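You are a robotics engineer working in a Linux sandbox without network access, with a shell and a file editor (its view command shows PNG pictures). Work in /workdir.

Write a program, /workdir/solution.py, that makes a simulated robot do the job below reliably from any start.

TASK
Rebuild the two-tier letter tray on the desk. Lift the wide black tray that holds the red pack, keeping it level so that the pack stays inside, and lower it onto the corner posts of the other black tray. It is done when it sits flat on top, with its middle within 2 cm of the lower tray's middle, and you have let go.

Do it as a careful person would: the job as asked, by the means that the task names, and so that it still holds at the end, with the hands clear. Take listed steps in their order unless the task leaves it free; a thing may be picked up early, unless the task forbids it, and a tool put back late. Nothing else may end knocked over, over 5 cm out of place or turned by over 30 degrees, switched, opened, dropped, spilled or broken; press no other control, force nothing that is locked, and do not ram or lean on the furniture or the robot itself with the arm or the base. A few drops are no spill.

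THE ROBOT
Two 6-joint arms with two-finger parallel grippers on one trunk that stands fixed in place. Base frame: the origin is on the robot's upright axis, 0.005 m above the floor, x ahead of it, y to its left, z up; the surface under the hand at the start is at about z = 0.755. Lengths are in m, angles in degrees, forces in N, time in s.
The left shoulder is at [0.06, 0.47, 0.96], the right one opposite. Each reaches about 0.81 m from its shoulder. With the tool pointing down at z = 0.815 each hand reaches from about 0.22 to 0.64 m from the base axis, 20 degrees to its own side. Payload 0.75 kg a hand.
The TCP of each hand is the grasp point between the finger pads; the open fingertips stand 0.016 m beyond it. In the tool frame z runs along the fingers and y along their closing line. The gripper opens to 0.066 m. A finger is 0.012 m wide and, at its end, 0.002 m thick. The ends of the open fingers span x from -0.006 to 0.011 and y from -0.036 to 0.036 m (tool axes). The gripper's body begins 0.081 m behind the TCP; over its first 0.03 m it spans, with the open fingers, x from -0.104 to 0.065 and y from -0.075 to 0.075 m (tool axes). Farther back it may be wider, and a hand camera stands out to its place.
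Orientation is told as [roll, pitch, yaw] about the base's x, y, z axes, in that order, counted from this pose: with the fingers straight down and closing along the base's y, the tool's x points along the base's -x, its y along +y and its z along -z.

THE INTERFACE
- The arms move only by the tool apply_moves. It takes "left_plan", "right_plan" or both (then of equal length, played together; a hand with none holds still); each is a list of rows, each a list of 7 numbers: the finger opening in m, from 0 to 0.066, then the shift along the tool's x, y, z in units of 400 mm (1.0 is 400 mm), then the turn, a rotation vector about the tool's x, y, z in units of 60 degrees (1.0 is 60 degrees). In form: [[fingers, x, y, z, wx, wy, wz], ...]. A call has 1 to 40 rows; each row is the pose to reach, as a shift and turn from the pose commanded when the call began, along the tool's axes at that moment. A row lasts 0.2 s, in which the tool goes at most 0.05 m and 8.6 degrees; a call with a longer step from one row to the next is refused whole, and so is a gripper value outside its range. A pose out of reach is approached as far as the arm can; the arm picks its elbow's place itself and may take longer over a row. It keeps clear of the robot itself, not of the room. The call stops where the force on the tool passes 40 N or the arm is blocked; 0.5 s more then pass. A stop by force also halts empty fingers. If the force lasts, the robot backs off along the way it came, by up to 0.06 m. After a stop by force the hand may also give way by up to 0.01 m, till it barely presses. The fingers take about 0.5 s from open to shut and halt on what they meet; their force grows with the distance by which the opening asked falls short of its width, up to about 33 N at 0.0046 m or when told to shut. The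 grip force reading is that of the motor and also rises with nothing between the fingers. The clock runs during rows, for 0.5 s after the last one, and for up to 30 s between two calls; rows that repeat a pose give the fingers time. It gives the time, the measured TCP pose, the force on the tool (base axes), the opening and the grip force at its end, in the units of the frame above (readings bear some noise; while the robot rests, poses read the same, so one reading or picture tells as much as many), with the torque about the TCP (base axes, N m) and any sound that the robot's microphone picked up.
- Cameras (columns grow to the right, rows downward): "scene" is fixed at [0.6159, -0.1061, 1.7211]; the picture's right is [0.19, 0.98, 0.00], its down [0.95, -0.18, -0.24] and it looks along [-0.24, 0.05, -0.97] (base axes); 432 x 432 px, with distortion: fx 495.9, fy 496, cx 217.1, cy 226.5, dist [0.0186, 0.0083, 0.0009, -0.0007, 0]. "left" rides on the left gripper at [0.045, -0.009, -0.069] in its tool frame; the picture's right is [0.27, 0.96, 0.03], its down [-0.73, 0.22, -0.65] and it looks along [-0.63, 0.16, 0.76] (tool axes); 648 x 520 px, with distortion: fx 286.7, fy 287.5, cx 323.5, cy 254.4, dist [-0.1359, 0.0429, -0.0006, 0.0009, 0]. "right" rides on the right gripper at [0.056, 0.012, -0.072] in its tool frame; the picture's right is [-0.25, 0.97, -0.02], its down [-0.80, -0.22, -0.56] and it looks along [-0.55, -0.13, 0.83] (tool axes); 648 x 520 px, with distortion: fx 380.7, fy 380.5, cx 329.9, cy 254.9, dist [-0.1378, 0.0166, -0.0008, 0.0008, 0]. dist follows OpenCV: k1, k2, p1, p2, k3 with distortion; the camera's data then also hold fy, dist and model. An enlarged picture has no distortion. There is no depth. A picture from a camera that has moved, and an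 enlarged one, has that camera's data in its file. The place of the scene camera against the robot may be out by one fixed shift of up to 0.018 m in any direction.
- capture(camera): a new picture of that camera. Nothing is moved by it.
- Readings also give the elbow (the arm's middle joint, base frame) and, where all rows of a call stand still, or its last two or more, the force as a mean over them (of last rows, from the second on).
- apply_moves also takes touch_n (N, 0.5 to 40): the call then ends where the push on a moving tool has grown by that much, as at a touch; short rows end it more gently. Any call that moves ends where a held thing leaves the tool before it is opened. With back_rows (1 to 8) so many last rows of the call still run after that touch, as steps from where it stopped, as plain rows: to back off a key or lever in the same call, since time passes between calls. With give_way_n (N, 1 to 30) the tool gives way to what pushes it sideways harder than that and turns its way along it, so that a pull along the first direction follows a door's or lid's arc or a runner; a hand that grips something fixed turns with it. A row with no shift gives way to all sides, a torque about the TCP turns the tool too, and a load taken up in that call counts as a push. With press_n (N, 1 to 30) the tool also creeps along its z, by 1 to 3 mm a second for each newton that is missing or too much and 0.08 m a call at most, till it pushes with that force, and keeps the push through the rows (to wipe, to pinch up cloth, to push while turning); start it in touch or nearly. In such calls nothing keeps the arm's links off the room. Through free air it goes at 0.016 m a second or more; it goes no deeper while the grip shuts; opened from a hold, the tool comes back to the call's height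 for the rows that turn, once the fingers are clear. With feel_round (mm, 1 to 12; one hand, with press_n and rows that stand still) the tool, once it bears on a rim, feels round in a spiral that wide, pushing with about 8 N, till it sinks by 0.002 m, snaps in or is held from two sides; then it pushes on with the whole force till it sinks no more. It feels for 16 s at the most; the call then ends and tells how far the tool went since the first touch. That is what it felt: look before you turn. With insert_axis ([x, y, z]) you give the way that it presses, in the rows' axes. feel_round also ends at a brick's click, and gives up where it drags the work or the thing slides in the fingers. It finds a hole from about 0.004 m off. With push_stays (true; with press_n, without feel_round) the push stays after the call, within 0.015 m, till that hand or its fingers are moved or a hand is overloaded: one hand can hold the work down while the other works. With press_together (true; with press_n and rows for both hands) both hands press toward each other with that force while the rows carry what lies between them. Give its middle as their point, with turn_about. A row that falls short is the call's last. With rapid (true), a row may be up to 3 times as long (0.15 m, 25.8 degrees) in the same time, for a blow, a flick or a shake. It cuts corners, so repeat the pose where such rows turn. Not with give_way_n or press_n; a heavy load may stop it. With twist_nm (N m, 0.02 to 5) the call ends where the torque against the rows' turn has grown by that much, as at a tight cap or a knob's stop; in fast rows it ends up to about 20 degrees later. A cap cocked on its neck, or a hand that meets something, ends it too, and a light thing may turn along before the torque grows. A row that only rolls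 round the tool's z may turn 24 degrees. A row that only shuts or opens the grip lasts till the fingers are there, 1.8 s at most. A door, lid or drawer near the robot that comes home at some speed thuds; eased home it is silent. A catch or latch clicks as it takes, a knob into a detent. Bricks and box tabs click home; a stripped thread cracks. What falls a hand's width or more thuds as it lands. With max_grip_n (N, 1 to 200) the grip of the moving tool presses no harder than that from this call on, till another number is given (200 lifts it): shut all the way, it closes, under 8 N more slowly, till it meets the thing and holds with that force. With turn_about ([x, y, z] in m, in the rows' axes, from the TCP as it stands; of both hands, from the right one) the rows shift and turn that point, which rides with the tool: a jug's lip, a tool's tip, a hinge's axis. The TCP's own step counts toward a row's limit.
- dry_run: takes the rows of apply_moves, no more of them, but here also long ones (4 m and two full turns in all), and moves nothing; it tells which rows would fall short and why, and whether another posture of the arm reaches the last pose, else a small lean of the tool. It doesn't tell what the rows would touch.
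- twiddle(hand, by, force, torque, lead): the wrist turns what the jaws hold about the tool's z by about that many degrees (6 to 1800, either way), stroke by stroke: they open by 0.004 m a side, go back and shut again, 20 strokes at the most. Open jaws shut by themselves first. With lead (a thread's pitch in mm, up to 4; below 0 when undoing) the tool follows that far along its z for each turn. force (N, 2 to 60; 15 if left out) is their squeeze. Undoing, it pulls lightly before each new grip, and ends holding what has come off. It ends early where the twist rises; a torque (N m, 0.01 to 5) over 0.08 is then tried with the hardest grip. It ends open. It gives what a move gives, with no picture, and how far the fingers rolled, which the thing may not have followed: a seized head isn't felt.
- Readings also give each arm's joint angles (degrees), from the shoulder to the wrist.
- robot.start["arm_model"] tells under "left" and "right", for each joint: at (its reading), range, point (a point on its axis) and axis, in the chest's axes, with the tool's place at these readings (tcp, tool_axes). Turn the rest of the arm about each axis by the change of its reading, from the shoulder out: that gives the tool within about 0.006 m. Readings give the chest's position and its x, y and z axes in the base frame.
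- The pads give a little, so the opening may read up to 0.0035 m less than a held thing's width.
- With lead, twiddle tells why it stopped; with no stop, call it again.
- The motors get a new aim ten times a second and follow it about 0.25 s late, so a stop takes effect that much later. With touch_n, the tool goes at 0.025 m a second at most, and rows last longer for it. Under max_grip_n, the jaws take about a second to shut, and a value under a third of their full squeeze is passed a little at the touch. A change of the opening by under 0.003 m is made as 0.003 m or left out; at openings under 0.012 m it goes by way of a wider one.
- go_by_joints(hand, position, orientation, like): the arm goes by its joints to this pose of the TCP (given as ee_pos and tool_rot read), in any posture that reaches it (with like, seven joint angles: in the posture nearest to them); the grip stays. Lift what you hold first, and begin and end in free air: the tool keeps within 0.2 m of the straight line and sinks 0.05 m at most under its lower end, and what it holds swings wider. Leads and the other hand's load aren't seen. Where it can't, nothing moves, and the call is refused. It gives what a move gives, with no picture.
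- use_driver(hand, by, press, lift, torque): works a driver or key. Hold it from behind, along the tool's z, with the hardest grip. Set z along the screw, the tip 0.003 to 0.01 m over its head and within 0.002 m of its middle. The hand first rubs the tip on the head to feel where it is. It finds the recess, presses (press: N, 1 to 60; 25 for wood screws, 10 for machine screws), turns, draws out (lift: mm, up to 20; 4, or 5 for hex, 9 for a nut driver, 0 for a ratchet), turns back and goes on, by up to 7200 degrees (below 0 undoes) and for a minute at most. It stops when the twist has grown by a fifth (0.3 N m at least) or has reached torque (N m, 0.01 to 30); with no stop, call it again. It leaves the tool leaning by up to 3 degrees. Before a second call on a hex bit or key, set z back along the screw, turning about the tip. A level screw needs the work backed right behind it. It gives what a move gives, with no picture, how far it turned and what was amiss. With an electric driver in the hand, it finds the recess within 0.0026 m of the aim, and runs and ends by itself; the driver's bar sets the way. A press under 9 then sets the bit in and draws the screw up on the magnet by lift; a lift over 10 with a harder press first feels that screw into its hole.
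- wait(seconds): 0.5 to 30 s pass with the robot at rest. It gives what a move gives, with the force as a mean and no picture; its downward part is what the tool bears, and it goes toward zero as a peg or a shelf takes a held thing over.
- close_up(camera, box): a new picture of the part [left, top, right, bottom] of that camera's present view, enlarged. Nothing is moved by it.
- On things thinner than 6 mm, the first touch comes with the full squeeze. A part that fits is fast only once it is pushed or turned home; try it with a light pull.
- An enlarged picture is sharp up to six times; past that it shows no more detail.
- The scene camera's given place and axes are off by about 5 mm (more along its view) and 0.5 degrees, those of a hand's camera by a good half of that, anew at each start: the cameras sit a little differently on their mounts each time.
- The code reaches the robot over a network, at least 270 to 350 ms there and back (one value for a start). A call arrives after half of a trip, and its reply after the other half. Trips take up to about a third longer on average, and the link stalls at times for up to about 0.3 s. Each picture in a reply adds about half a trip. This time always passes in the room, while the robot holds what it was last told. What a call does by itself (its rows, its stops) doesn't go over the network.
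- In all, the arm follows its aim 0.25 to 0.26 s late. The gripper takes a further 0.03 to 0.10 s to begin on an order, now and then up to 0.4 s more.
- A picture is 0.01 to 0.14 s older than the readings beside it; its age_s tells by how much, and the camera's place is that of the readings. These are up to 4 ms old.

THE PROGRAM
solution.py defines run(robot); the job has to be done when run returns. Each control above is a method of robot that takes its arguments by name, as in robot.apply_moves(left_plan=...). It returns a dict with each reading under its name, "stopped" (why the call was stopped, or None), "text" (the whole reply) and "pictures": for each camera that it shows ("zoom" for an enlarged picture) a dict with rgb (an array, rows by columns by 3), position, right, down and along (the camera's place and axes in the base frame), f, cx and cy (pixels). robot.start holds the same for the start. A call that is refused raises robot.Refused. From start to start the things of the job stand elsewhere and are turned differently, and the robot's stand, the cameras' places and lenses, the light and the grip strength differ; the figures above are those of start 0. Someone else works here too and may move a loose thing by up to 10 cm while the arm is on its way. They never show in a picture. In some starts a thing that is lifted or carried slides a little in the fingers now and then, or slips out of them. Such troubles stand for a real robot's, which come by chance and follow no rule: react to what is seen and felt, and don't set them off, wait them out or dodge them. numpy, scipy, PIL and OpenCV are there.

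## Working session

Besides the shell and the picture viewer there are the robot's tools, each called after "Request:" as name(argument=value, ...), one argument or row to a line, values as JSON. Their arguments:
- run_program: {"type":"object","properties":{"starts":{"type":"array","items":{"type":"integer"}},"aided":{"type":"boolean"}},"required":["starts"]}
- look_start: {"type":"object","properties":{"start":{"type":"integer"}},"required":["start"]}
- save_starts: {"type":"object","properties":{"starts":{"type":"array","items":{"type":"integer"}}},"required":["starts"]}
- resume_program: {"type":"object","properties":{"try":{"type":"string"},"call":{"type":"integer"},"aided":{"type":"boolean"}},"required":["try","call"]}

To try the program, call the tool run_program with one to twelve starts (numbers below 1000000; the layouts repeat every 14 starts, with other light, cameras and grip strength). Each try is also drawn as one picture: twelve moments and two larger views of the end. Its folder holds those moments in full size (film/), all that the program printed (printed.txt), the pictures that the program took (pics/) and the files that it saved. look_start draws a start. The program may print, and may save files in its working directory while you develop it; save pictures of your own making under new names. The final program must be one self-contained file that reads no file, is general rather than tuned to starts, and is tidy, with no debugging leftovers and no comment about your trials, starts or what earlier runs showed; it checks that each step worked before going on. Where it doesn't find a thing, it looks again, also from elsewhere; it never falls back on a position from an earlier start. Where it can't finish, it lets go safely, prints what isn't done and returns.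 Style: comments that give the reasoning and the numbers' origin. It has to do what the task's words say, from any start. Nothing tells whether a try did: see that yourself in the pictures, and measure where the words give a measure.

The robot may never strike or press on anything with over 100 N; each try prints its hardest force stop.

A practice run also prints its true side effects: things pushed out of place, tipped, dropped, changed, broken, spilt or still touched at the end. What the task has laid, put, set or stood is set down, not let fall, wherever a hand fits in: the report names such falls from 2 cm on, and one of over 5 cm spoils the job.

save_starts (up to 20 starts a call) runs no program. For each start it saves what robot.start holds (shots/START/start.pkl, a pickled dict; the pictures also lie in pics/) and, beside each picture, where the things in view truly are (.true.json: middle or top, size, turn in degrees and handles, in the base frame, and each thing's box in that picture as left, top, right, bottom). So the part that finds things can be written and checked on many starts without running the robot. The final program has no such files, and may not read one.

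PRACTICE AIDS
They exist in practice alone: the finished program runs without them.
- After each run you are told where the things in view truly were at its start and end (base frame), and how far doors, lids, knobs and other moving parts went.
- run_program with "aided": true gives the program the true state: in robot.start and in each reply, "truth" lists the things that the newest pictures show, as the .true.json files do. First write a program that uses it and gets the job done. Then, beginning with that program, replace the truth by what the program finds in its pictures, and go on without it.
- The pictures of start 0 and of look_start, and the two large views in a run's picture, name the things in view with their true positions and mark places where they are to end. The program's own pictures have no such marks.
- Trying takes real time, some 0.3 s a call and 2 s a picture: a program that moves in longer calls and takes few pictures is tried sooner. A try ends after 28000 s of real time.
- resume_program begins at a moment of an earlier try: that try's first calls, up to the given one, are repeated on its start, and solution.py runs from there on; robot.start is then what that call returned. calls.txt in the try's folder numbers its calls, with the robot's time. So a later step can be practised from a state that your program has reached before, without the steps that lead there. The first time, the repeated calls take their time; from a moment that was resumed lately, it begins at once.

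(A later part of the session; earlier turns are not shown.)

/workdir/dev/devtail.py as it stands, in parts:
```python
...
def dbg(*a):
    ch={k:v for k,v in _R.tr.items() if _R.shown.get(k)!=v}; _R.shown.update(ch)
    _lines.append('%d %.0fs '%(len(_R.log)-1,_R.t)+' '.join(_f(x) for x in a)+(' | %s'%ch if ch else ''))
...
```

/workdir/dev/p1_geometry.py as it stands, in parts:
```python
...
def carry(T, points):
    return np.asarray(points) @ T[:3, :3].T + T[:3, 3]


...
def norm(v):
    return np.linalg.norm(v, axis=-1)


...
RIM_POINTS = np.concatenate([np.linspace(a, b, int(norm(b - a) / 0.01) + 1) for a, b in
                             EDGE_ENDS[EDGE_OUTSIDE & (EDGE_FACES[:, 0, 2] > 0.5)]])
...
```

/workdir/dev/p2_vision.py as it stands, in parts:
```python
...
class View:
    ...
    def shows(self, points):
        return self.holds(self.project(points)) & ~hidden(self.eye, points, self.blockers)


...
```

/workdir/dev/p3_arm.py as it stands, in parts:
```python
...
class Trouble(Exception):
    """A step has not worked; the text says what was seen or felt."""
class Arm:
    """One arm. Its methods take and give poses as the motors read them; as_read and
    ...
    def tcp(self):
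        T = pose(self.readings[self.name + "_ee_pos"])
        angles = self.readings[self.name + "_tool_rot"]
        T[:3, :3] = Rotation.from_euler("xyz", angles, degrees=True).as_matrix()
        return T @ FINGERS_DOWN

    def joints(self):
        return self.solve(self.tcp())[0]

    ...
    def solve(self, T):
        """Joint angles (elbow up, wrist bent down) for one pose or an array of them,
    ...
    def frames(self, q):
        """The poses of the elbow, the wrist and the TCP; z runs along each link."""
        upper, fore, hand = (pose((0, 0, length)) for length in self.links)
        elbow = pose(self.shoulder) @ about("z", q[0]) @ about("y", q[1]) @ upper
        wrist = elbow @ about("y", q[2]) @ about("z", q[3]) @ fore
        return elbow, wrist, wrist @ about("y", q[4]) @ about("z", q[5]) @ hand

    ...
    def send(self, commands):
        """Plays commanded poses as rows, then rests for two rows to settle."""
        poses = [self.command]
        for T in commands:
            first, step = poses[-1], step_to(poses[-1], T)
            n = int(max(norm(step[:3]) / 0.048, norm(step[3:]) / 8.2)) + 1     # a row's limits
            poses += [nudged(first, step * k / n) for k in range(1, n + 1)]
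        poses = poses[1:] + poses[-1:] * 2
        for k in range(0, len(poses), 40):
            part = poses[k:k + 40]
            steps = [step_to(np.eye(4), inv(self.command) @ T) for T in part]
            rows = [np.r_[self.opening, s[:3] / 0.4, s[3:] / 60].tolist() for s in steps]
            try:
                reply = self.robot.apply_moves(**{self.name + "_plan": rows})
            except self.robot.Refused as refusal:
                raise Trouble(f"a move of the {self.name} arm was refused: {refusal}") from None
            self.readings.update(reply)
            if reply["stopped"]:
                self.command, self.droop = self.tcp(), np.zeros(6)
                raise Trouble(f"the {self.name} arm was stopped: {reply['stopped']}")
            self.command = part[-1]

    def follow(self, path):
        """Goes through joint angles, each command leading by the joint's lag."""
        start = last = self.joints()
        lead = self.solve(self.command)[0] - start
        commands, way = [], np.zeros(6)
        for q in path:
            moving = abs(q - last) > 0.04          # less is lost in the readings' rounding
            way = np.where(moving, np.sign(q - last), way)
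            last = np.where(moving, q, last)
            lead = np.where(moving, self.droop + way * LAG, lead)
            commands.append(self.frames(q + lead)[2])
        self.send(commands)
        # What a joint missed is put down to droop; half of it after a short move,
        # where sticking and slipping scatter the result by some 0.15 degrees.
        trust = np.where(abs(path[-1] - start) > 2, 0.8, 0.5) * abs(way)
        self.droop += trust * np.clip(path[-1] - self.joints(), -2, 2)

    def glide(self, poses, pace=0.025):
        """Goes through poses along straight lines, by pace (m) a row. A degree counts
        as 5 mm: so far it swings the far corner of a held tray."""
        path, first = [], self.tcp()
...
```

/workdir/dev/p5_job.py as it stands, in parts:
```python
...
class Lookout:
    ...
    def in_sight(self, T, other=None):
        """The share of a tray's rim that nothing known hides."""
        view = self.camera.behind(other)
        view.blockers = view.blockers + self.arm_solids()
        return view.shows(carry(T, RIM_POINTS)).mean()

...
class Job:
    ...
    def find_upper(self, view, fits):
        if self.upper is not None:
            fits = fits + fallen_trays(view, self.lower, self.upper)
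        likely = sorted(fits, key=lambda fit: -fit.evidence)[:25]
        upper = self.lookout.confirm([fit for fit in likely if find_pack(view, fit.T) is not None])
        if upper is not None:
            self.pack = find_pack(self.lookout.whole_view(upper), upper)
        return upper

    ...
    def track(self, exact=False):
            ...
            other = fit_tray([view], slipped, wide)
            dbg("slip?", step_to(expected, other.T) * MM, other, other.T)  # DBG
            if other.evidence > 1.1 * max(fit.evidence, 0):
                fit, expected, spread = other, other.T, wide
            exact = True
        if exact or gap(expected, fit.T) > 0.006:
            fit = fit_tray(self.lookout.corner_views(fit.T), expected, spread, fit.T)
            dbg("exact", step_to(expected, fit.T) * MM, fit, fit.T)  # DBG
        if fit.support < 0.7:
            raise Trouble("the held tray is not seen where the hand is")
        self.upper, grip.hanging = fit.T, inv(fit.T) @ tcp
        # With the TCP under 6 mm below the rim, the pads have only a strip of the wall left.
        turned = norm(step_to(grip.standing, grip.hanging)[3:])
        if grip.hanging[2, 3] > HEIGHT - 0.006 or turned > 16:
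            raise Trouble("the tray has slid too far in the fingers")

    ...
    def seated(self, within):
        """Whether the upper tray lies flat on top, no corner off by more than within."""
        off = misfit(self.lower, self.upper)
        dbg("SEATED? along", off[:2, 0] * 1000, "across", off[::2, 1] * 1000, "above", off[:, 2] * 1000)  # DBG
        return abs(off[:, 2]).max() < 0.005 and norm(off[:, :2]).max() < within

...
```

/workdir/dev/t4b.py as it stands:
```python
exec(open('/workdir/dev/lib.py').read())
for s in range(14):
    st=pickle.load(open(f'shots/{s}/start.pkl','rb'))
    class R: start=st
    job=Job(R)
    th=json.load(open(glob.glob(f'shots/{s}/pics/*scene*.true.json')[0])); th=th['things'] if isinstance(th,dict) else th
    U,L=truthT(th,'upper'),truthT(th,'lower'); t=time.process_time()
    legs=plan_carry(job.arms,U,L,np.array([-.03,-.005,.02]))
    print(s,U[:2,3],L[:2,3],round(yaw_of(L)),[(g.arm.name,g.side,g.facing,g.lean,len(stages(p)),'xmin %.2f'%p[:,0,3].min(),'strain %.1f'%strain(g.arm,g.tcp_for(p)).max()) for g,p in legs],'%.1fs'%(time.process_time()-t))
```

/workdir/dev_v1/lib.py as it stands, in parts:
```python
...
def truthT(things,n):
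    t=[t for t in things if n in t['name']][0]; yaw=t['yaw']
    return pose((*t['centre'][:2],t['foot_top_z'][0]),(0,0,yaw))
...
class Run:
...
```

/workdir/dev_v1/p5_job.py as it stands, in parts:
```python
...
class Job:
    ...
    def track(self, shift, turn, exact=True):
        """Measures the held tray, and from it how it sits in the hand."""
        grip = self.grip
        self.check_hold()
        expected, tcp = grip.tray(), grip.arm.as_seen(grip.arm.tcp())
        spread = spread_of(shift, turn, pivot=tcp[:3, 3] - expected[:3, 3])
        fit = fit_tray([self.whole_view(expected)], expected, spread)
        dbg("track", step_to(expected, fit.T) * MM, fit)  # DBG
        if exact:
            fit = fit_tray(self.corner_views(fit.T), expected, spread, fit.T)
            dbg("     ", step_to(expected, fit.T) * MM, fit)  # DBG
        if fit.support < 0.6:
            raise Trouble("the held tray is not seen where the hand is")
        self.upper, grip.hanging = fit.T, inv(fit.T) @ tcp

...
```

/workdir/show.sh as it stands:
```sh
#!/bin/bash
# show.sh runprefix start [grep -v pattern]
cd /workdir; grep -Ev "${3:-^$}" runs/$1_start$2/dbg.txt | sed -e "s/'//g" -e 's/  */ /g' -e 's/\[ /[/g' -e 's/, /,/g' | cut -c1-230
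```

```bash
cd /workdir && ./show.sh 012 5 | sed -n '38,56p'; cat > dev/t10.py <<'E'
exec(open('/workdir/dev/lib.py').read())
np.set_printoptions(precision=1)
r=Run(sys.argv[1]); a,b=int(sys.argv[2]),int(sys.argv[3])
class R: start=r.log[0][2]
rd=dict(R.start); arms={h:Arm(R,rd,h) for h in('left','right')}
for i,(n,kw,o) in enumerate(r.log):
    for h in arms:
        if h+'_plan' in kw:
            rd.update(o); arm=arms[h]
            if a<=i<=b: print(i,h,len(kw[h+'_plan']),np.array(o[h+'_ee_pos'])*1000,'F',np.array(o[h+'_wrist_force']),'%.0f'%norm(np.array(o[h+'_wrist_force'])),'slack %.0f'%(1000*(arm.links[:2].sum()-arm.solve(arm.tcp())[1])),arm.joints(),(o['stopped'] or '')[:20])
E
python3 dev/t10.py 012_start5 85 112
```

```text
87 135s stayed 0.5 <s1.00 d0.4 q1.82 e93> sight 0.65
87 135s sight right [-3.6 -9.8 2.1 2.5 3.1 -7.7] <s1.00 d0.6 q1.66 e90>
87 135s grip right/1/0/-9/30
92 144s stayed 0.6 <s1.00 d0.4 q1.72 e84> sight 0.66
94 149s at wall [-0.2 1.0 0.6 0.0 -0.2 0.1]
96 151s stayed 6.0 <s0.96 d0.4 q1.69 e80> sight 0.64 | {u: (441,-200,797,-4,0)}
98 154s track [-0.5 4.2 1.6 -0.9 -0.8 -0.4] <s0.98 d4.1 q1.66 e76> @(440 -187 816 -3.8 0.9) | {u: (438,-202,815,-4,1)}
100 157s track [-2.4 0.4 0.8 -0.2 0.2 -0.7] <s1.00 d4.0 q1.67 e79> @(437 -189 883 -4.5 0.9) | {u: (436,-203,881,-5,2)}
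104 157s lower 0.1 <s0.94 d0.2 q1.54 e216> sight 0.78
104 157s legs [(right/1/0/-9/30,25,16)]
105 163s TROUBLE the right arm was stopped: stopped in row 3 (right hand): the force on the tool passed its limit at 40 N (the readings are from after the stop); the commanded pose is now the measured one | {u: (436,-202,885,-4,1)
107 164s track [0.3 -0.0 -0.9 0.3 0.4 0.0] <s1.00 d3.9 q1.69 e81> @(437 -188 886 -3.7 0.9)
107 164s put down @(438 -187 796 -3.7 0.7)
113 180s rough [<s0.95 d1.5 q1.72 e126>,<s0.92 d1.5 q1.26 e69>] | {u: (439,-203,797,-3,0)}
117 180s fine [<s0.99 d0.4 q1.81 e325>,<s0.76 d0.4 q1.14 e128>] @(442 -189 798 -3.0 0.7)
122 180s lower 0.1 <s0.96 d0.2 q1.59 e280> sight 1.00
122 180s SEATED? along [-11.6 -28.1] across [-305.7 -283.3] above [-58.5 -58.4 -57.9 -57.8]
122 180s grip right/1/0/-9/30
125 195s stayed 0.6 <s1.00 d0.4 q1.80 e90> sight 0.64
85 right 17 [ 337.6 -129.9  958.5] F [-12.0 -13.7  -2.6] 18 slack 116 [ 47.7  30.7  72.1   7.0  80.3  56.9] 
88 right 9 [452.8 -84.6 863.3] F [ 0.9  0.9  5.6] 6 slack 26 [ 40.8  63.5  33.7  10.1  89.3  50.8] 
89 right 3 [453.4 -86.3 860.5] F [27.6 23.8 -0.8] 36 slack 27 [ 40.5  63.6  34.1  10.4  89.0  50.6] 
90 right 4 [454.1 -86.1 861.7] F [ 4.6  5.7 -6.3] 10 slack 27 [ 40.4  63.3  34.4  10.7  88.6  50.3] 
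91 right 3 [454.5 -85.0 864.3] F [-1.1 -0.9 -7.7] 8 slack 26 [ 40.5  63.4  33.7  10.5  89.1  50.6] 
93 right 9 [455.7 -83.7 804.2] F [ 3.6  3.9  5.1] 7 slack 33 [ 40.6  67.3  37.8  10.5  80.9  49.2] 
94 right 3 [455.1 -84.6 801.2] F [ 8.0  7.1  4.6] 12 slack 33 [ 40.6  67.4  38.2  10.5  80.5  49.0] 
95 right 4 [455.5 -84.5 801.4] F [ 3.2  3.5  3.8] 6 slack 34 [ 40.4  67.4  38.3  10.9  80.4  49.0] 
97 right 10 [454.0 -86.8 816.5] F [16.9 14.5 -9.4] 24 slack 26 [ 40.9  68.3  33.6   9.2  86.6  51.0] 
99 right 8 [453.3 -88.9 883.0] F [ -4.1  -1.8 -12.7] 13 slack 17 [ 40.5  65.2  26.9   9.9  96.8  52.2] 
105 right 7 [451.6 -87.6 888.9] F [-29.0 -22.9  -7.8] 38 slack 18 [ 40.6  64.1  27.9  10.4  96.3  51.4] stopped in row 3 (ri
106 left 3 [  261.8   469.1  1054.5] F [-5.3  1.1 -1.9] 6 slack 247 [ -0.0 -17.9 107.3  -0.2  91.9  -0.3] 
108 right 20 [453.6 -87.2 801.0] F [  5.9   3.8  11.9] 14 slack 31 [ 40.8  68.1  36.9   9.4  82.5  49.5] 
109 right 4 [453.2 -87.8 795.4] F [ 5.9  4.6  5.3] 9 slack 32 [ 40.9  68.3  37.6   9.2  81.6  49.4] 
110 right 11 [452.0 -89.9 883.2] F [ 8.8  8.5 -6.8] 14 slack 20 [ 40.8  63.7  29.5   9.1  95.1  52.1] 
111 right 19 [ 234.6 -552.0 1061.3] F [10.2 -4.4  8.4] 14 slack 250 [-26.3 -21.2 108.2   1.1  92.0  -1.2] 
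```

```bash
cd /workdir && sed -i "s/'strain %.1f'%strain(g.arm,g.tcp_for(p)).max())/'strain %.1f'%strain(g.arm,g.tcp_for(p)).max(),'slack %.0f'%(1000*(g.arm.links[:2].sum()-g.arm.solve(g.tcp_for(p))[1].max())))/; s/round(yaw_of(L))/round(yaw_of(U)),round(yaw_of(L))/" dev/t4b.py && python3 dev/t4b.py; cat > dev/t11.py <<'E'
exec(open('/workdir/dev/lib.py').read())
np.set_printoptions(precision=1)
rows=[]
for d in sorted(glob.glob('runs/01[12]*')+glob.glob('runs/009*')):
    try: r=Run(d[5:])
    except Exception as e: continue
    class R: start=r.log[0][2]
    rd=dict(R.start); arms={h:Arm(R,rd,h) for h in('left','right')}
    for i,(n,kw,o) in enumerate(r.log):
        for h in arms:
            if h+'_plan' in kw:
                rd.update(o); arm=arms[h]
                rows.append((1000*(arm.links[:2].sum()-arm.solve(arm.tcp())[1]),norm(np.array(o[h+'_wrist_force'])),abs(o[h+'_wrist_force'][2])))
rows=np.array(rows)
for a,b in((0,20),(20,30),(30,40),(40,50),(50,60),(60,80),(80,120),(120,400)):
    m=(rows[:,0]>=a)&(rows[:,0]<b)
    if m.any(): print(a,b,m.sum(),np.sort(rows[m,1])[-4:],np.sort(rows[m,2])[-3:])
E
python3 dev/t11.py
```

```text
0 [ 0.54 -0.27] [ 0.45  0.06] 3 -84 [('right', -1, 0, -9, 11, 'xmin 0.43', 'strain 0.2', 'slack 45')] 0.4s
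1 [ 0.57 -0.32] [ 0.48 -0.03] 2 -177 [('right', 1, 0, 9, 17, 'xmin 0.47', 'strain 0.3', 'slack 41')] 1.1s
2 [ 0.55 -0.33] [ 0.46  0.03] 5 -82 [('right', -1, 0, -9, 12, 'xmin 0.43', 'strain 0.1', 'slack 50')] 0.5s
3 [ 0.45 -0.06] [ 0.52  0.20] -1 -3 [('right', -1, 0, 0, 2, 'xmin 0.45', 'strain 0.0', 'slack 63'), ('left', 1, 0, 0, 5, 'xmin 0.43', 'strain 0.0', 'slack 71')] 0.8s
4 [ 0.40 -0.32] [ 0.48 -0.03] -6 -19 [('right', -1, 0, -9, 7, 'xmin 0.39', 'strain 0.0', 'slack 78')] 0.6s
5 [ 0.47 -0.25] [ 0.45  0.09] 1 -179 [('right', 1, 0, -9, 17, 'xmin 0.41', 'strain 1.8', 'slack 13')] 1.1s
6 [ 0.51 -0.32] [ 0.51  0.05] -4 85 [('right', 1, 0, 25, 12, 'xmin 0.45', 'strain 0.9', 'slack 42')] 0.6s
7 [ 0.48 -0.17] [ 0.47  0.13] 4 -5 [('right', -1, 0, 0, 4, 'xmin 0.43', 'strain 0.0', 'slack 68'), ('left', 1, 0, 0, 3, 'xmin 0.45', 'strain 0.0', 'slack 61')] 0.8s
8 [ 0.47 -0.22] [ 0.42  0.10] 4 -81 [('right', -1, 0, -18, 11, 'xmin 0.41', 'strain 0.1', 'slack 58')] 0.4s
9 [ 0.51 -0.25] [ 0.47  0.06] 2 91 [('right', 1, 0, 18, 11, 'xmin 0.43', 'strain 0.3', 'slack 44')] 0.5s
10 [ 0.46 -0.18] [ 0.43  0.13] 6 -2 [('right', -1, 0, 25, 7, 'xmin 0.41', 'strain 0.7', 'slack 33')] 0.7s
11 [ 0.51 -0.05] [ 0.53  0.26] -1 -5 [('left', 1, 0, 18, 6, 'xmin 0.49', 'strain 0.5', 'slack 34')] 0.8s
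12 [ 0.44 -0.21] [ 0.49  0.11] -4 -4 [('right', -1, 0, 0, 4, 'xmin 0.43', 'strain 0.0', 'slack 85'), ('left', 1, 0, 0, 3, 'xmin 0.43', 'strain 0.0', 'slack 68')] 0.8s
13 [ 0.47 -0.37] [ 0.47 -0.03] -7 -90 [('right', -1, 0, 0, 11, 'xmin 0.43', 'strain 0.0', 'slack 79')] 0.5s
0 20 10 [ 23.3  28.8  36.5  37.8] [  9.5  12.7  18.1]
20 30 35 [ 35.6  35.8  36.5  38.8] [ 12.3  13.2  13.3]
30 40 40 [ 31.1  31.8  33.7  37.0] [ 12.6  13.0  13.5]
40 50 43 [ 30.7  31.0  31.7  34.6] [ 13.0  13.1  13.1]
50 60 34 [ 30.3  30.9  32.9  34.1] [ 13.0  13.1  13.4]
60 80 85 [ 30.3  30.4  32.0  32.5] [ 12.7  12.7  13.0]
80 120 176 [ 27.7  28.0  28.1  29.3] [ 13.3  13.5  13.5]
120 400 302 [ 23.0  23.1  23.1  24.0] [ 14.5  14.6  14.9]
```

```bash
cd /workdir && cp -r dev dev_v2 && python3 - <<'E'
import re
p='dev/p3_arm.py'; s=open(p).read()
s=s.replace('''            if reply["stopped"]:
                self.command, self.droop = self.tcp(), np.zeros(6)
                raise Trouble(f"the {self.name} arm was stopped: {reply['stopped']}")
            self.command = part[-1]

    def follow(self, path):
        """Goes through joint angles, each command leading by the joint's lag."""
''','''            if reply["stopped"]:
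                self.command = self.tcp()
                raise Trouble(f"the {self.name} arm was stopped: {reply['stopped']}")
            self.command = part[-1]

    def feels_friction(self):
        """Whether the force reading may be friction alone. Within 7 cm of full stretch
        the elbow has so little lever that its friction reads as 30 to 40 N along the arm."""
        q, span = self.solve(self.tcp())
        line = (self.frames(q)[1][:3, 3] - self.shoulder) / span
        across = norm(np.cross(self.readings[self.name + "_wrist_force"], line))
        return self.links[:2].sum() - span < 0.07 and across < 20

    def follow(self, path, retries=2):
        """Goes through joint angles, each command leading by the joint's lag."""
''')
s=s.replace('''        self.send(commands)
        # What a joint''','''        try:
            self.send(commands)
        except Trouble as trouble:
            if retries and "force" in str(trouble) and self.feels_friction():
                dbg("FRICTION STOP", self.name)  # DBG
                return self.follow(path[norm(path - self.joints()).argmin():], retries - 1)
            self.droop = np.zeros(6)
            raise
        # What a joint''')
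open(p,'w').write(s)
p='dev/p5_job.py'; s=open(p).read()
s=s.replace('''        if fit.support < 0.7:
            raise Trouble("the held''','''        if fit.support < 0.6:
            raise Trouble("the held''')
s=s.replace('''        """Whether the upper tray lies flat on top, no corner off by more than within."""''','''        """Whether the upper tray lies flat on top, no corner off by more than within. The
        camera tells a corner's height to 5 mm; one that has missed its wall sinks by 40."""''')
s=s.replace("return abs(off[:, 2]).max() < 0.005 and","return abs(off[:, 2]).max() < 0.010 and")
s=s.replace('''        likely = sorted(fits, key=lambda fit: -fit.evidence)[:25]
''','''        fits = [fit for fit in fits if self.lookout.in_sight(fit.T) > 0.45]
        likely = sorted(fits, key=lambda fit: -fit.evidence)[:25]
''')
open(p,'w').write(s)
E
cat dev/t7.py; cat > dev/t12.py <<'E'
exec(open('/workdir/dev/lib.py').read())
out=[]
for d in sorted(glob.glob('shots/*'),key=lambda d:int(d[6:])):
    st=pickle.load(open(f'{d}/start.pkl','rb'))
    class R: start=st
    job=Job(R)
    th=json.load(open(glob.glob(f'{d}/pics/*scene*.true.json')[0])); th=th['things'] if isinstance(th,dict) else th
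    U,L=truthT(th,'upper'),truthT(th,'lower'); c=job.lookout.camera
    out.append('%s:%.2f/%.2f'%(d[6:],c.shows(carry(U,RIM_POINTS)).mean(),c.shows(carry(L,RIM_POINTS)).mean()))
print(' '.join(out))
E
python3 dev/t12.py; ./build.sh
```

```text
exec(open('/workdir/dev/lib.py').read().replace("open(f).read()","open(f).read().replace('best, place = 0.1,','best, place = 0.0,')"))
from multiprocessing import Pool
def one(s):
    st=pickle.load(open(f'shots/{s}/start.pkl','rb'))
    class R: start=st
    job=Job(R); v=View(st['pictures']['scene'],job.arm_solids())
    th=json.load(open(glob.glob(f'shots/{s}/pics/*scene*.true.json')[0])); th=th['things'] if isinstance(th,dict) else th
    fits=[fit_tray([v],g,spread_of(.008,2,.5,.015)) for g in tray_guesses(v,.755,10)]
    fits.sort(key=lambda f:-f.evidence)
    o='%2d '%s
    for f in fits[:4]:
        tag='-'
        for n in('upper','lower'):
            T=truthT(th,n); dy=abs(wrapped(yaw_of(T)-yaw_of(f.T)))
            if norm(T[:2,3]-f.T[:2,3])<.04 and min(dy,180-dy)<6: tag=n[0].upper() if dy<90 else n[0]
        find_pack(v,f.T)
        o+=' %s%3.0f/%2.0f'%(tag,f.evidence,find_pack.best*100)
    return o
print(os.cpu_count())
for o in Pool().map(one,sorted(int(d) for d in os.listdir('shots'))): print(o)
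0:0.97/1.00 1:1.00/1.00 2:1.00/1.00 3:1.00/1.00 4:1.00/1.00 5:1.00/1.00 6:1.00/1.00 7:1.00/1.00 8:0.91/1.00 9:0.99/1.00 10:1.00/1.00 11:1.00/1.00 12:1.00/1.00 13:1.00/1.00 14:1.00/1.00 15:1.00/1.00 16:1.00/1.00 17:1.00/1.00 18:1.00/1.00 19:1.00/1.00 20:1.00/1.00 21:0.79/1.00 22:0.92/1.00 23:1.00/1.00 24:1.00/1.00 25:1.00/1.00 26:1.00/1.00 27:1.00/1.00 28:1.00/1.00 29:1.00/1.00 30:1.00/1.00 31:1.00/1.00 32:1.00/1.00 33:0.96/1.00 43:0.91/1.00 44:1.00/1.00 47:1.00/1.00 58:1.00/1.00 72:1.00/1.00 86:1.00/1.00
1363 solution.py
```

Request:
run_program(
  starts=[100,101,102,103,104,105,106,107,108,109,110,111],
)

```text
start 100: the program ran to its end; ended at 121 s after 101 calls; force stops 0; side effects: none; picture: runs/013_start100/film.png
truly, at the start (base frame, m): upper letter tray middle [0.551, -0.334, 0.795], turned 5.0 degrees; lower letter tray middle [0.461, 0.027, 0.795], turned -82.0 degrees; memory stick pack middle [0.515, -0.317, 0.778], turned 15.0 degrees; order form middle [0.461, 0.027, 0.768], its own corners [[0.378, -0.134, 0.768], [0.586, -0.105, 0.769], [0.544, 0.189, 0.769], [0.336, 0.16, 0.768]], 100% lying open; payment leaflet middle [0.765, -0.321, 0.765], its own corners [[0.935, -0.384, 0.765], [0.881, -0.181, 0.765], [0.594, -0.258, 0.765], [0.648, -0.461, 0.765]], 100% lying open; computer mouse middle [0.443, -0.721, 0.784], turned -77.0 degrees; HDMI cable box middle [0.677, 0.13, 0.9], turned 88.0 degrees
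truly, at the end (base frame, m): upper letter tray middle [0.461, 0.027, 0.855], turned -82.0 degrees; lower letter tray middle [0.461, 0.027, 0.795], turned -82.0 degrees; computer mouse middle [0.443, -0.721, 0.784], turned -77.0 degrees
Done: the trays are stacked, the pack inside.

start 101: the program ran to its end; ended at 153 s after 124 calls; force stops 0; side effects: none; picture: runs/013_start101/film.png
truly, at the start (base frame, m): upper letter tray middle [0.451, -0.064, 0.795], turned -1.0 degrees; lower letter tray middle [0.523, 0.195, 0.795], turned -3.0 degrees; memory stick pack middle [0.417, -0.043, 0.777], turned 9.0 degrees; order form middle [0.523, 0.195, 0.768], its own corners [[0.665, 0.082, 0.768], [0.677, 0.291, 0.769], [0.381, 0.309, 0.769], [0.368, 0.1, 0.768]], 100% lying open
truly, at the end (base frame, m): upper letter tray middle [0.523, 0.195, 0.855], turned -3.0 degrees; lower letter tray middle [0.523, 0.195, 0.795], turned -3.0 degrees; computer mouse middle [0.401, -0.604, 0.784], turned -63.0 degrees; memory stick pack middle [0.491, 0.217, 0.837], turned 7.0 degrees
Done: the trays are stacked, the pack inside.

start 102: the program ran to its end; ended at 108 s after 100 calls; force stops 0; side effects: none; picture: runs/013_start102/film.png
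truly, at the start (base frame, m): upper letter tray middle [0.403, -0.318, 0.787], turned -6.0 degrees; lower letter tray middle [0.477, -0.034, 0.787], turned -19.0 degrees; order form middle [0.477, -0.034, 0.761], its own corners [[0.583, -0.181, 0.76], [0.651, 0.017, 0.761], [0.37, 0.113, 0.761], [0.302, -0.086, 0.76]], 100% lying open; memory stick pack middle [0.371, -0.295, 0.77], turned 4.0 degrees; payment leaflet middle [0.72, -0.504, 0.758], its own corners [[0.875, -0.599, 0.757], [0.861, -0.389, 0.757], [0.565, -0.41, 0.758], [0.579, -0.619, 0.758]], 100% lying open; prepaid card middle [0.696, -0.206, 0.758], turned -4.0 degrees; HDMI cable box middle [0.77, -0.066, 0.879], turned 87.0 degrees; cable display middle [0.81, -0.071, 0.908], turned 87.0 degrees
truly, at the end (base frame, m): upper letter tray middle [0.478, -0.033, 0.847], turned -19.0 degrees; lower letter tray middle [0.477, -0.034, 0.787], turned -19.0 degrees
Done: the trays are stacked, the pack inside.

start 103: the program ran to its end; ended at 543 s after 569 calls; force stops 4, the hardest at 42 N; side effects: desk tray0 was pushed out of place; order form was pushed out of place; desk tray0 hangs over the edge; picture: runs/013_start103/film.png
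truly, at the start (base frame, m): upper letter tray middle [0.475, -0.246, 0.797], turned 1.0 degrees; lower letter tray middle [0.454, 0.09, 0.797], turned -179.0 degrees; memory stick pack middle [0.441, -0.227, 0.78], turned 11.0 degrees; order form middle [0.454, 0.09, 0.771], its own corners [[0.304, 0.193, 0.77], [0.307, -0.017, 0.771], [0.604, -0.012, 0.771], [0.601, 0.198, 0.77]], 100% lying open; HDMI cable box middle [0.737, 0.068, 0.898], turned 91.0 degrees
truly, at the end (base frame, m): upper letter tray middle [0.416, -0.145, 0.797], turned 30.0 degrees; lower letter tray middle [0.443, 0.147, 0.797], turned -170.0 degrees; computer mouse middle [0.433, -0.748, 0.787], turned -69.0 degrees
Backing off: the lower tray is not to be seen.
Backing off: the lower tray is not to be seen.
Backing off: the lower tray is not to be seen.
Backing off: the lower tray is not to be seen.
Backing off: the lower tray is not to be seen.
Backing off: the right arm was stopped: stopped in row 5 (right hand): the force on the tool passed its limit at 41 N (the readings are from after the stop); the commanded pose is now the measured one.
Backing off: the right arm was stopped: stopped in row 3 (right hand): the force on the tool passed its limit at 40 N (the readings are from after the stop); the commanded pose is now the measured one.
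Backing off: the tray with the red pack is not to be seen.
Backing off: the tray with the red pack is not to be seen.
Not done: the trays are not seen stacked: the tray with the red pack is not to be seen.

start 104: the program ran to its end; ended at 134 s after 111 calls; force stops 0; side effects: none; picture: runs/013_start104/film.png
truly, at the start (base frame, m): upper letter tray middle [0.507, -0.317, 0.784], turned -4.0 degrees; lower letter tray middle [0.51, 0.048, 0.783], turned 85.0 degrees; memory stick pack middle [0.475, -0.295, 0.766], turned 6.0 degrees; order form middle [0.51, 0.048, 0.757], its own corners [[0.628, 0.186, 0.757], [0.419, 0.205, 0.757], [0.392, -0.09, 0.757], [0.601, -0.11, 0.757]], 100% lying open; HDMI cable box middle [0.691, 0.056, 0.892], turned 84.0 degrees; HDMI cable box middle [0.722, 0.053, 0.892], turned 84.0 degrees; cable display middle [0.761, 0.047, 0.91], turned 84.0 degrees; HDMI cable box middle [0.752, 0.05, 0.892], turned 84.0 degrees
truly, at the end (base frame, m): upper letter tray middle [0.51, 0.045, 0.843], turned 84.0 degrees; lower letter tray middle [0.51, 0.048, 0.783], turned 85.0 degrees; computer mouse middle [0.374, -0.748, 0.772], turned -40.0 degrees
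Done: the trays are stacked, the pack inside.

start 105: the program ran to its end; ended at 157 s after 124 calls; force stops 0; side effects: none; picture: runs/013_start105/film.png
truly, at the start (base frame, m): upper letter tray middle [0.484, -0.175, 0.788], turned 4.0 degrees; lower letter tray middle [0.466, 0.132, 0.788], turned -5.0 degrees; memory stick pack middle [0.449, -0.157, 0.771], turned 14.0 degrees; order form middle [0.466, 0.132, 0.762], its own corners [[0.604, 0.013, 0.761], [0.623, 0.223, 0.762], [0.328, 0.25, 0.762], [0.309, 0.041, 0.761]], 100% lying open
truly, at the end (base frame, m): upper letter tray middle [0.467, 0.13, 0.848], turned -5.0 degrees; lower letter tray middle [0.466, 0.132, 0.788], turned -5.0 degrees; computer mouse middle [0.458, -0.648, 0.777], turned -96.0 degrees; memory stick pack middle [0.435, 0.153, 0.831], turned 5.0 degrees
Done: the trays are stacked, the pack inside.

start 106: the program ran to its end; ended at 119 s after 104 calls; force stops 0; side effects: none; picture: runs/013_start106/film.png
truly, at the start (base frame, m): upper letter tray middle [0.469, -0.224, 0.782], turned 4.0 degrees; lower letter tray middle [0.425, 0.095, 0.782], turned -81.0 degrees; order form middle [0.425, 0.095, 0.755], its own corners [[0.346, -0.069, 0.755], [0.553, -0.034, 0.756], [0.504, 0.259, 0.756], [0.297, 0.224, 0.755]], 100% lying open; memory stick pack middle [0.434, -0.206, 0.764], turned 14.0 degrees; HDMI cable box middle [0.674, 0.164, 0.879], turned 89.0 degrees; HDMI cable box middle [0.702, 0.164, 0.879], turned 89.0 degrees; cable display middle [0.738, 0.161, 0.908], turned 89.0 degrees; HDMI cable box middle [0.729, 0.163, 0.879], turned 89.0 degrees; prepaid card middle [0.664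, -0.005, 0.752], turned 8.0 degrees; HDMI cable box middle [0.757, 0.163, 0.879], turned 89.0 degrees
truly, at the end (base frame, m): upper letter tray middle [0.426, 0.096, 0.842], turned -81.0 degrees; lower letter tray middle [0.425, 0.095, 0.782], turned -81.0 degrees; computer mouse middle [0.416, -0.738, 0.771], turned -92.0 degrees; memory stick pack middle [0.44, 0.133, 0.824], turned -71.0 degrees
Done: the trays are stacked, the pack inside.

start 107: the program ran to its end; ended at 116 s after 99 calls; force stops 0; side effects: none; picture: runs/013_start107/film.png
truly, at the start (base frame, m): upper letter tray middle [0.505, -0.25, 0.781], turned 2.0 degrees; lower letter tray middle [0.467, 0.058, 0.78], turned 91.0 degrees; memory stick pack middle [0.471, -0.23, 0.763], turned 12.0 degrees; order form middle [0.467, 0.058, 0.754], its own corners [[0.57, 0.208, 0.754], [0.36, 0.205, 0.754], [0.365, -0.092, 0.754], [0.575, -0.088, 0.754]], 100% lying open
truly, at the end (base frame, m): upper letter tray middle [0.467, 0.061, 0.84], turned 91.0 degrees; lower letter tray middle [0.467, 0.058, 0.78], turned 91.0 degrees
Done: the trays are stacked, the pack inside.

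start 108: the program ran to its end; ended at 156 s after 151 calls; force stops 0; side effects: none; picture: runs/013_start108/film.png
truly, at the start (base frame, m): upper letter tray middle [0.462, -0.177, 0.796], turned 6.0 degrees; lower letter tray middle [0.435, 0.13, 0.796], turned -2.0 degrees; order form middle [0.435, 0.13, 0.769], its own corners [[0.58, 0.02, 0.769], [0.587, 0.229, 0.769], [0.29, 0.239, 0.77], [0.283, 0.03, 0.769]], 100% lying open; memory stick pack middle [0.426, -0.161, 0.778], turned 16.0 degrees; HDMI cable box middle [0.713, 0.187, 0.901], turned 92.0 degrees; HDMI cable box middle [0.743, 0.188, 0.901], turned 92.0 degrees
truly, at the end (base frame, m): upper letter tray middle [0.437, 0.132, 0.856], turned -2.0 degrees; lower letter tray middle [0.436, 0.13, 0.796], turned -2.0 degrees; memory stick pack middle [0.403, 0.15, 0.838], turned 8.0 degrees
Done: the trays are stacked, the pack inside.

start 109: the program ran to its end; ended at 105 s after 85 calls; force stops 0; side effects: none; picture: runs/013_start109/film.png
truly, at the start (base frame, m): upper letter tray middle [0.508, -0.051, 0.79], turned -1.0 degrees; lower letter tray middle [0.529, 0.26, 0.79], turned -5.0 degrees; memory stick pack middle [0.474, -0.03, 0.772], turned 9.0 degrees; order form middle [0.529, 0.259, 0.763], its own corners [[0.667, 0.141, 0.763], [0.687, 0.35, 0.763], [0.391, 0.378, 0.763], [0.371, 0.169, 0.763]], 100% lying open
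truly, at the end (base frame, m): upper letter tray middle [0.528, 0.26, 0.85], turned -6.0 degrees; lower letter tray middle [0.529, 0.26, 0.79], turned -5.0 degrees; computer mouse middle [0.478, -0.516, 0.778], turned -57.0 degrees; memory stick pack middle [0.496, 0.281, 0.832], turned 4.0 degrees
Done: the trays are stacked, the pack inside.

start 110: the program ran to its end; ended at 156 s after 132 calls; force stops 0; side effects: none; picture: runs/013_start110/film.png
truly, at the start (base frame, m): upper letter tray middle [0.444, -0.212, 0.784], turned -4.0 degrees; lower letter tray middle [0.491, 0.113, 0.784], turned -4.0 degrees; memory stick pack middle [0.411, -0.19, 0.767], turned 6.0 degrees; order form middle [0.491, 0.113, 0.758], its own corners [[0.632, -0.002, 0.757], [0.647, 0.207, 0.758], [0.351, 0.229, 0.758], [0.335, 0.019, 0.757]], 100% lying open; payment leaflet middle [0.727, -0.389, 0.755], its own corners [[0.886, -0.478, 0.754], [0.864, -0.269, 0.754], [0.568, -0.301, 0.754], [0.59, -0.509, 0.755]], 100% lying open; HDMI cable box middle [0.722, 0.043, 0.877], turned 77.0 degrees; prepaid card middle [0.682, -0.096, 0.755], turned 94.0 degrees; HDMI cable box middle [0.749, 0.036, 0.877], turned 77.0 degrees; cable display middle [0.784, 0.026, 0.908], turned 77.0 degrees; HDMI cable box middle [0.776, 0.03, 0.877], turned 77.0 degrees
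truly, at the end (base frame, m): upper letter tray middle [0.492, 0.112, 0.844], turned -4.0 degrees; lower letter tray middle [0.491, 0.113, 0.784], turned -4.0 degrees
Done: the trays are stacked, the pack inside.

start 111: the program ran to its end; ended at 121 s after 103 calls; force stops 0; side effects: none; picture: runs/013_start111/film.png
truly, at the start (base frame, m): upper letter tray middle [0.471, -0.369, 0.783], turned -7.0 degrees; lower letter tray middle [0.467, -0.029, 0.782], turned -90.0 degrees; memory stick pack middle [0.44, -0.345, 0.765], turned 3.0 degrees; order form middle [0.467, -0.029, 0.756], its own corners [[0.362, -0.177, 0.756], [0.572, -0.178, 0.756], [0.573, 0.119, 0.756], [0.363, 0.12, 0.756]], 100% lying open; HDMI cable box middle [0.689, -0.016, 0.883], turned 83.0 degrees; HDMI cable box middle [0.718, -0.02, 0.883], turned 83.0 degrees; cable display middle [0.757, -0.028, 0.915], turned 83.0 degrees; HDMI cable box middle [0.748, -0.024, 0.883], turned 83.0 degrees; prepaid card middle [0.643, -0.18, 0.753], turned 99.0 degrees; payment leaflet middle [0.661, -0.471, 0.753], its own corners [[0.815, -0.568, 0.753], [0.804, -0.358, 0.753], [0.507, -0.374, 0.753], [0.518, -0.584, 0.753]], 100% lying open; HDMI cable box middle [0.778, -0.028, 0.883], turned 83.0 degrees
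truly, at the end (base frame, m): upper letter tray middle [0.469, -0.029, 0.842], turned -90.0 degrees; lower letter tray middle [0.467, -0.029, 0.782], turned -90.0 degrees
Done: the trays are stacked, the pack inside.
```

```bash
cd /workdir && ./show.sh 013 103 | cut -c1-200 | head -90
```

```text
4 7s rough [<s1.00 d1.4 q1.70 e124>,<s0.71 d1.6 q1.24 e64>]
8 7s fine [<s0.93 d0.4 q1.66 e278>,<s0.62 d0.6 q0.96 e74>] @(483 -257 812 0.7 0.4)
10 7s rough [<s0.62 d1.5 q0.75 e7>,<s0.64 d1.4 q0.85 e18>]
14 7s fine [<s0.44 d0.4 q0.57 e-40>,<s0.44 d0.4 q0.60 e-29>] @(719 130 790 90.6 0.6)
15 7s rough [<s0.54 d1.6 q0.81 e14>,<s0.63 d1.5 q0.82 e16>]
19 7s fine [<s0.61 d0.5 q0.87 e58>,<s0.65 d0.3 q0.94 e78>] @(462 80 757 0.8 0.4)
20 7s rough [<s0.55 d1.4 q0.71 e2>,<s0.69 d2.1 q0.93 e22>]
24 7s fine [<s0.52 d0.4 q0.59 e-31>,<s0.55 d0.5 q0.62 e-19>] @(779 92 794 0.6 0.9)
25 7s rough [<s0.66 d1.5 q0.91 e30>,<s0.49 d1.6 q0.81 e15>]
29 7s fine [<s0.64 d0.3 q0.93 e77>,<s0.60 d0.5 q0.86 e54>] @(462 80 757 0.8 0.5)
33 32s rough [<s1.00 d1.7 q1.49 e92>,<s0.73 d1.9 q1.05 e42>]
37 32s fine [<s0.90 d0.4 q1.66 e279>,<s0.61 d0.6 q0.97 e77>] @(483 -257 813 0.7 0.5)
38 32s rough [<s0.59 d2.0 q1.00 e35>,<s0.52 d2.2 q0.91 e24>]
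39 32s rough [<s0.73 d1.8 q1.11 e50>,<s0.64 d2.1 q0.67 e-3>]
43 32s fine [<s0.62 d0.7 q0.97 e79>,<s0.42 d0.8 q0.78 e23>] @(482 -258 811 -179.4 2.4)
44 32s rough [<s0.15 d3.5 q0.28 e-52>,<s0.19 d3.2 q0.33 e-49>]
46 32s rough [<s0.18 d3.7 q0.28 e-52>,<s0.17 d3.4 q0.31 e-51>]
47 32s rough [<s0.39 d1.7 q0.58 e-16>,<s0.44 d1.8 q0.59 e-14>]
48 32s rough [<s0.22 d5.4 q0.27 e-30>,<s0.37 d2.2 q0.40 e-25>]
49 32s rough [<s0.41 d1.9 q0.56 e-18>,<s0.34 d2.0 q0.50 e-28>]
53 49s rough [<s0.48 d3.6 q0.68 e-2>,<s0.45 d3.7 q0.62 e-6>]
53 49s TROUBLE the lower tray is not to be seen
57 54s rough [<s1.00 d1.4 q1.70 e124>,<s0.72 d1.6 q1.23 e63>]
61 54s fine [<s0.93 d0.4 q1.65 e277>,<s0.62 d0.6 q0.95 e74>] @(483 -257 812 0.7 0.4)
63 54s rough [<s0.62 d1.5 q0.79 e11>,<s0.61 d1.4 q0.84 e17>]
67 54s fine [<s0.42 d0.4 q0.55 e-44>,<s0.46 d0.4 q0.59 e-31>] @(720 130 789 90.6 0.9)
68 54s rough [<s0.64 d1.5 q0.90 e27>,<s0.67 d1.6 q0.80 e14>]
72 54s fine [<s0.65 d0.3 q0.94 e78>,<s0.59 d0.5 q0.87 e56>] @(462 80 757 0.8 0.5)
73 54s rough [<s0.69 d1.5 q0.75 e6>,<s0.64 d1.5 q0.83 e18>]
77 54s fine [<s0.61 d0.5 q0.86 e53>,<s0.67 d0.4 q0.90 e68>] @(462 75 757 0.8 0.4)
78 54s rough [<s0.59 d1.4 q0.74 e6>,<s0.68 d1.7 q0.86 e16>]
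82 54s fine [<s0.47 d0.4 q0.59 e-33>,<s0.52 d0.5 q0.64 e-16>] @(793 101 751 0.5 1.0)
86 79s rough [<s1.00 d1.7 q1.47 e89>,<s0.36 d2.2 q0.47 e-27>]
90 79s fine [<s0.93 d0.4 q1.66 e277>,<s0.61 d0.6 q0.93 e67>] @(483 -257 812 0.7 0.4)
92 79s rough [<s0.26 d4.7 q0.30 e-27>,<s0.26 d2.3 q0.39 e-25>]
93 79s rough [<s0.33 d2.2 q0.44 e-34>,<s0.27 d1.8 q0.37 e-44>]
94 79s rough [<s0.23 d3.2 q0.27 e-54>,<s0.21 d3.2 q0.31 e-53>]
95 79s rough [<s0.37 d10.0 q0.45 e-16>,<s0.42 d10.3 q0.45 e-16>]
99 92s rough [<s0.41 d2.1 q0.42 e-35>,<s0.48 d1.9 q0.59 e-14>]
100 92s rough [<s0.45 d4.1 q0.69 e-1>,<s0.42 d10.0 q0.60 e-8>]
100 92s TROUBLE the lower tray is not to be seen
104 98s rough [<s1.00 d1.4 q1.70 e124>,<s0.71 d1.6 q1.25 e65>]
108 98s fine [<s0.92 d0.4 q1.65 e276>,<s0.62 d0.6 q0.98 e81>] @(483 -257 812 0.7 0.4)
110 98s rough [<s0.65 d1.5 q0.78 e10>,<s0.60 d1.4 q0.84 e17>]
114 98s fine [<s0.39 d0.4 q0.56 e-43>,<s0.48 d0.4 q0.62 e-22>] @(719 130 790 90.6 0.7)
115 98s rough [<s0.57 d1.4 q0.73 e4>,<s0.75 d1.9 q0.94 e23>]
119 98s fine [<s0.48 d0.4 q0.58 e-35>,<s0.50 d0.5 q0.60 e-23>] @(779 93 792 0.7 0.7)
120 98s rough [<s0.44 d1.6 q0.79 e11>,<s0.63 d1.5 q0.83 e18>]
124 98s fine [<s0.61 d0.5 q0.85 e50>,<s0.65 d0.3 q0.93 e78>] @(462 80 757 0.8 0.5)
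125 98s rough [<s0.64 d1.4 q0.91 e29>,<s0.47 d1.7 q0.76 e8>]
129 98s fine [<s0.64 d0.3 q0.92 e74>,<s0.61 d0.5 q0.83 e43>] @(462 80 757 0.8 0.4)
133 123s rough [<s0.53 d2.3 q0.91 e26>,<s0.25 d2.2 q0.33 e-45>]
134 123s rough [<s0.71 d1.6 q1.09 e48>,<s0.53 d2.3 q0.90 e23>]
138 123s fine [<s0.62 d0.4 q1.03 e96>,<s0.43 d0.8 q0.80 e26>] @(505 -257 812 -179.4 0.5)
139 123s rough [<s0.56 d2.2 q0.94 e22>,<s0.72 d2.0 q1.08 e35>]
143 123s fine [<s0.44 d0.8 q0.69 e-2>,<s0.45 d1.4 q0.73 e7>] @(597 -256 812 -179.1 2.7)
144 123s rough [<s1.00 d1.5 q1.60 e114>,<s0.25 d2.1 q0.37 e-39>]
148 123s fine [<s0.94 d0.4 q1.65 e276>,<s0.16 d0.7 q0.22 e-136>] @(483 -257 813 0.7 0.4)
150 123s rough [<s0.18 d3.3 q0.29 e-51>,<s0.19 d3.4 q0.31 e-52>]
151 123s rough [<s0.18 d5.4 q0.24 e-31>,<s0.23 d2.3 q0.33 e-34>]
152 123s rough [<s0.45 d1.6 q0.61 e-12>,<s0.45 d1.9 q0.59 e-14>]
153 123s rough [<s0.30 d2.0 q0.43 e-37>,<s0.26 d1.9 q0.35 e-48>]
157 143s rough [<s0.45 d4.3 q0.71 e1>,<s0.44 d4.6 q0.63 e-6>]
157 143s TROUBLE the lower tray is not to be seen
161 148s rough [<s1.00 d1.4 q1.71 e126>,<s0.71 d1.6 q1.24 e64>]
165 148s fine [<s0.93 d0.4 q1.66 e278>,<s0.64 d0.6 q0.96 e75>] @(483 -257 812 0.7 0.4)
167 148s rough [<s0.64 d1.5 q0.76 e8>,<s0.68 d1.4 q0.89 e23>]
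171 148s fine [<s0.34 d0.4 q0.55 e-45>,<s0.50 d0.4 q0.63 e-19>] @(719 130 790 90.7 0.7)
172 148s rough [<s0.53 d1.5 q0.71 e2>,<s0.70 d2.1 q0.94 e23>]
176 148s fine [<s0.50 d0.4 q0.57 e-37>,<s0.57 d0.5 q0.63 e-15>] @(779 92 794 0.6 0.8)
177 148s rough [<s0.49 d1.5 q0.79 e12>,<s0.70 d1.5 q0.85 e20>]
181 148s fine [<s0.59 d0.5 q0.84 e47>,<s0.66 d0.3 q0.94 e78>] @(462 80 757 0.7 0.5)
182 148s rough [<s0.66 d1.5 q0.91 e29>,<s0.52 d1.5 q0.77 e10>]
186 148s fine [<s0.66 d0.3 q0.93 e78>,<s0.58 d0.5 q0.85 e50>] @(462 80 757 0.8 0.4)
190 172s rough [<s1.00 d1.7 q1.46 e88>,<s0.22 d2.4 q0.37 e-40>]
194 172s fine [<s0.90 d0.4 q1.65 e278>,<s0.62 d0.6 q0.85 e44>] @(482 -257 813 0.7 0.5)
196 172s rough [<s0.29 d2.4 q0.44 e-28>,<s0.29 d2.6 q0.39 e-31>]
197 172s rough [<s0.23 d4.9 q0.31 e-26>,<s0.34 d2.3 q0.41 e-24>]
198 172s rough [<s0.18 d3.2 q0.28 e-51>,<s0.15 d3.1 q0.25 e-60>]
199 172s rough [<s0.32 d2.2 q0.41 e-40>,<s0.35 d1.8 q0.40 e-41>]
203 185s rough [<s0.36 d2.2 q0.45 e-31>,<s0.49 d1.9 q0.55 e-19>]
203 185s TROUBLE the lower tray is not to be seen
207 190s rough [<s1.00 d1.4 q1.71 e126>,<s0.75 d1.5 q1.26 e66>]
211 190s fine [<s0.93 d0.4 q1.65 e277>,<s0.62 d0.6 q0.97 e78>] @(483 -257 812 0.7 0.4)
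213 190s rough [<s0.64 d1.5 q0.76 e8>,<s0.61 d1.4 q0.84 e17>]
217 190s fine [<s0.41 d0.4 q0.56 e-41>,<s0.47 d0.4 q0.61 e-24>] @(719 130 791 90.6 0.7)
218 190s rough [<s0.55 d1.4 q0.73 e3>,<s0.70 d2.0 q0.94 e23>]
222 190s fine [<s0.53 d0.4 q0.59 e-33>,<s0.56 d0.5 q0.65 e-11>] @(779 88 795 0.7 0.4)
223 190s rough [<s0.51 d1.6 q0.72 e3>,<s0.68 d1.5 q0.83 e17>]
227 190s fine [<s0.59 d0.5 q0.83 e45>,<s0.64 d0.3 q0.92 e73>] @(462 80 757 0.8 0.5)
```

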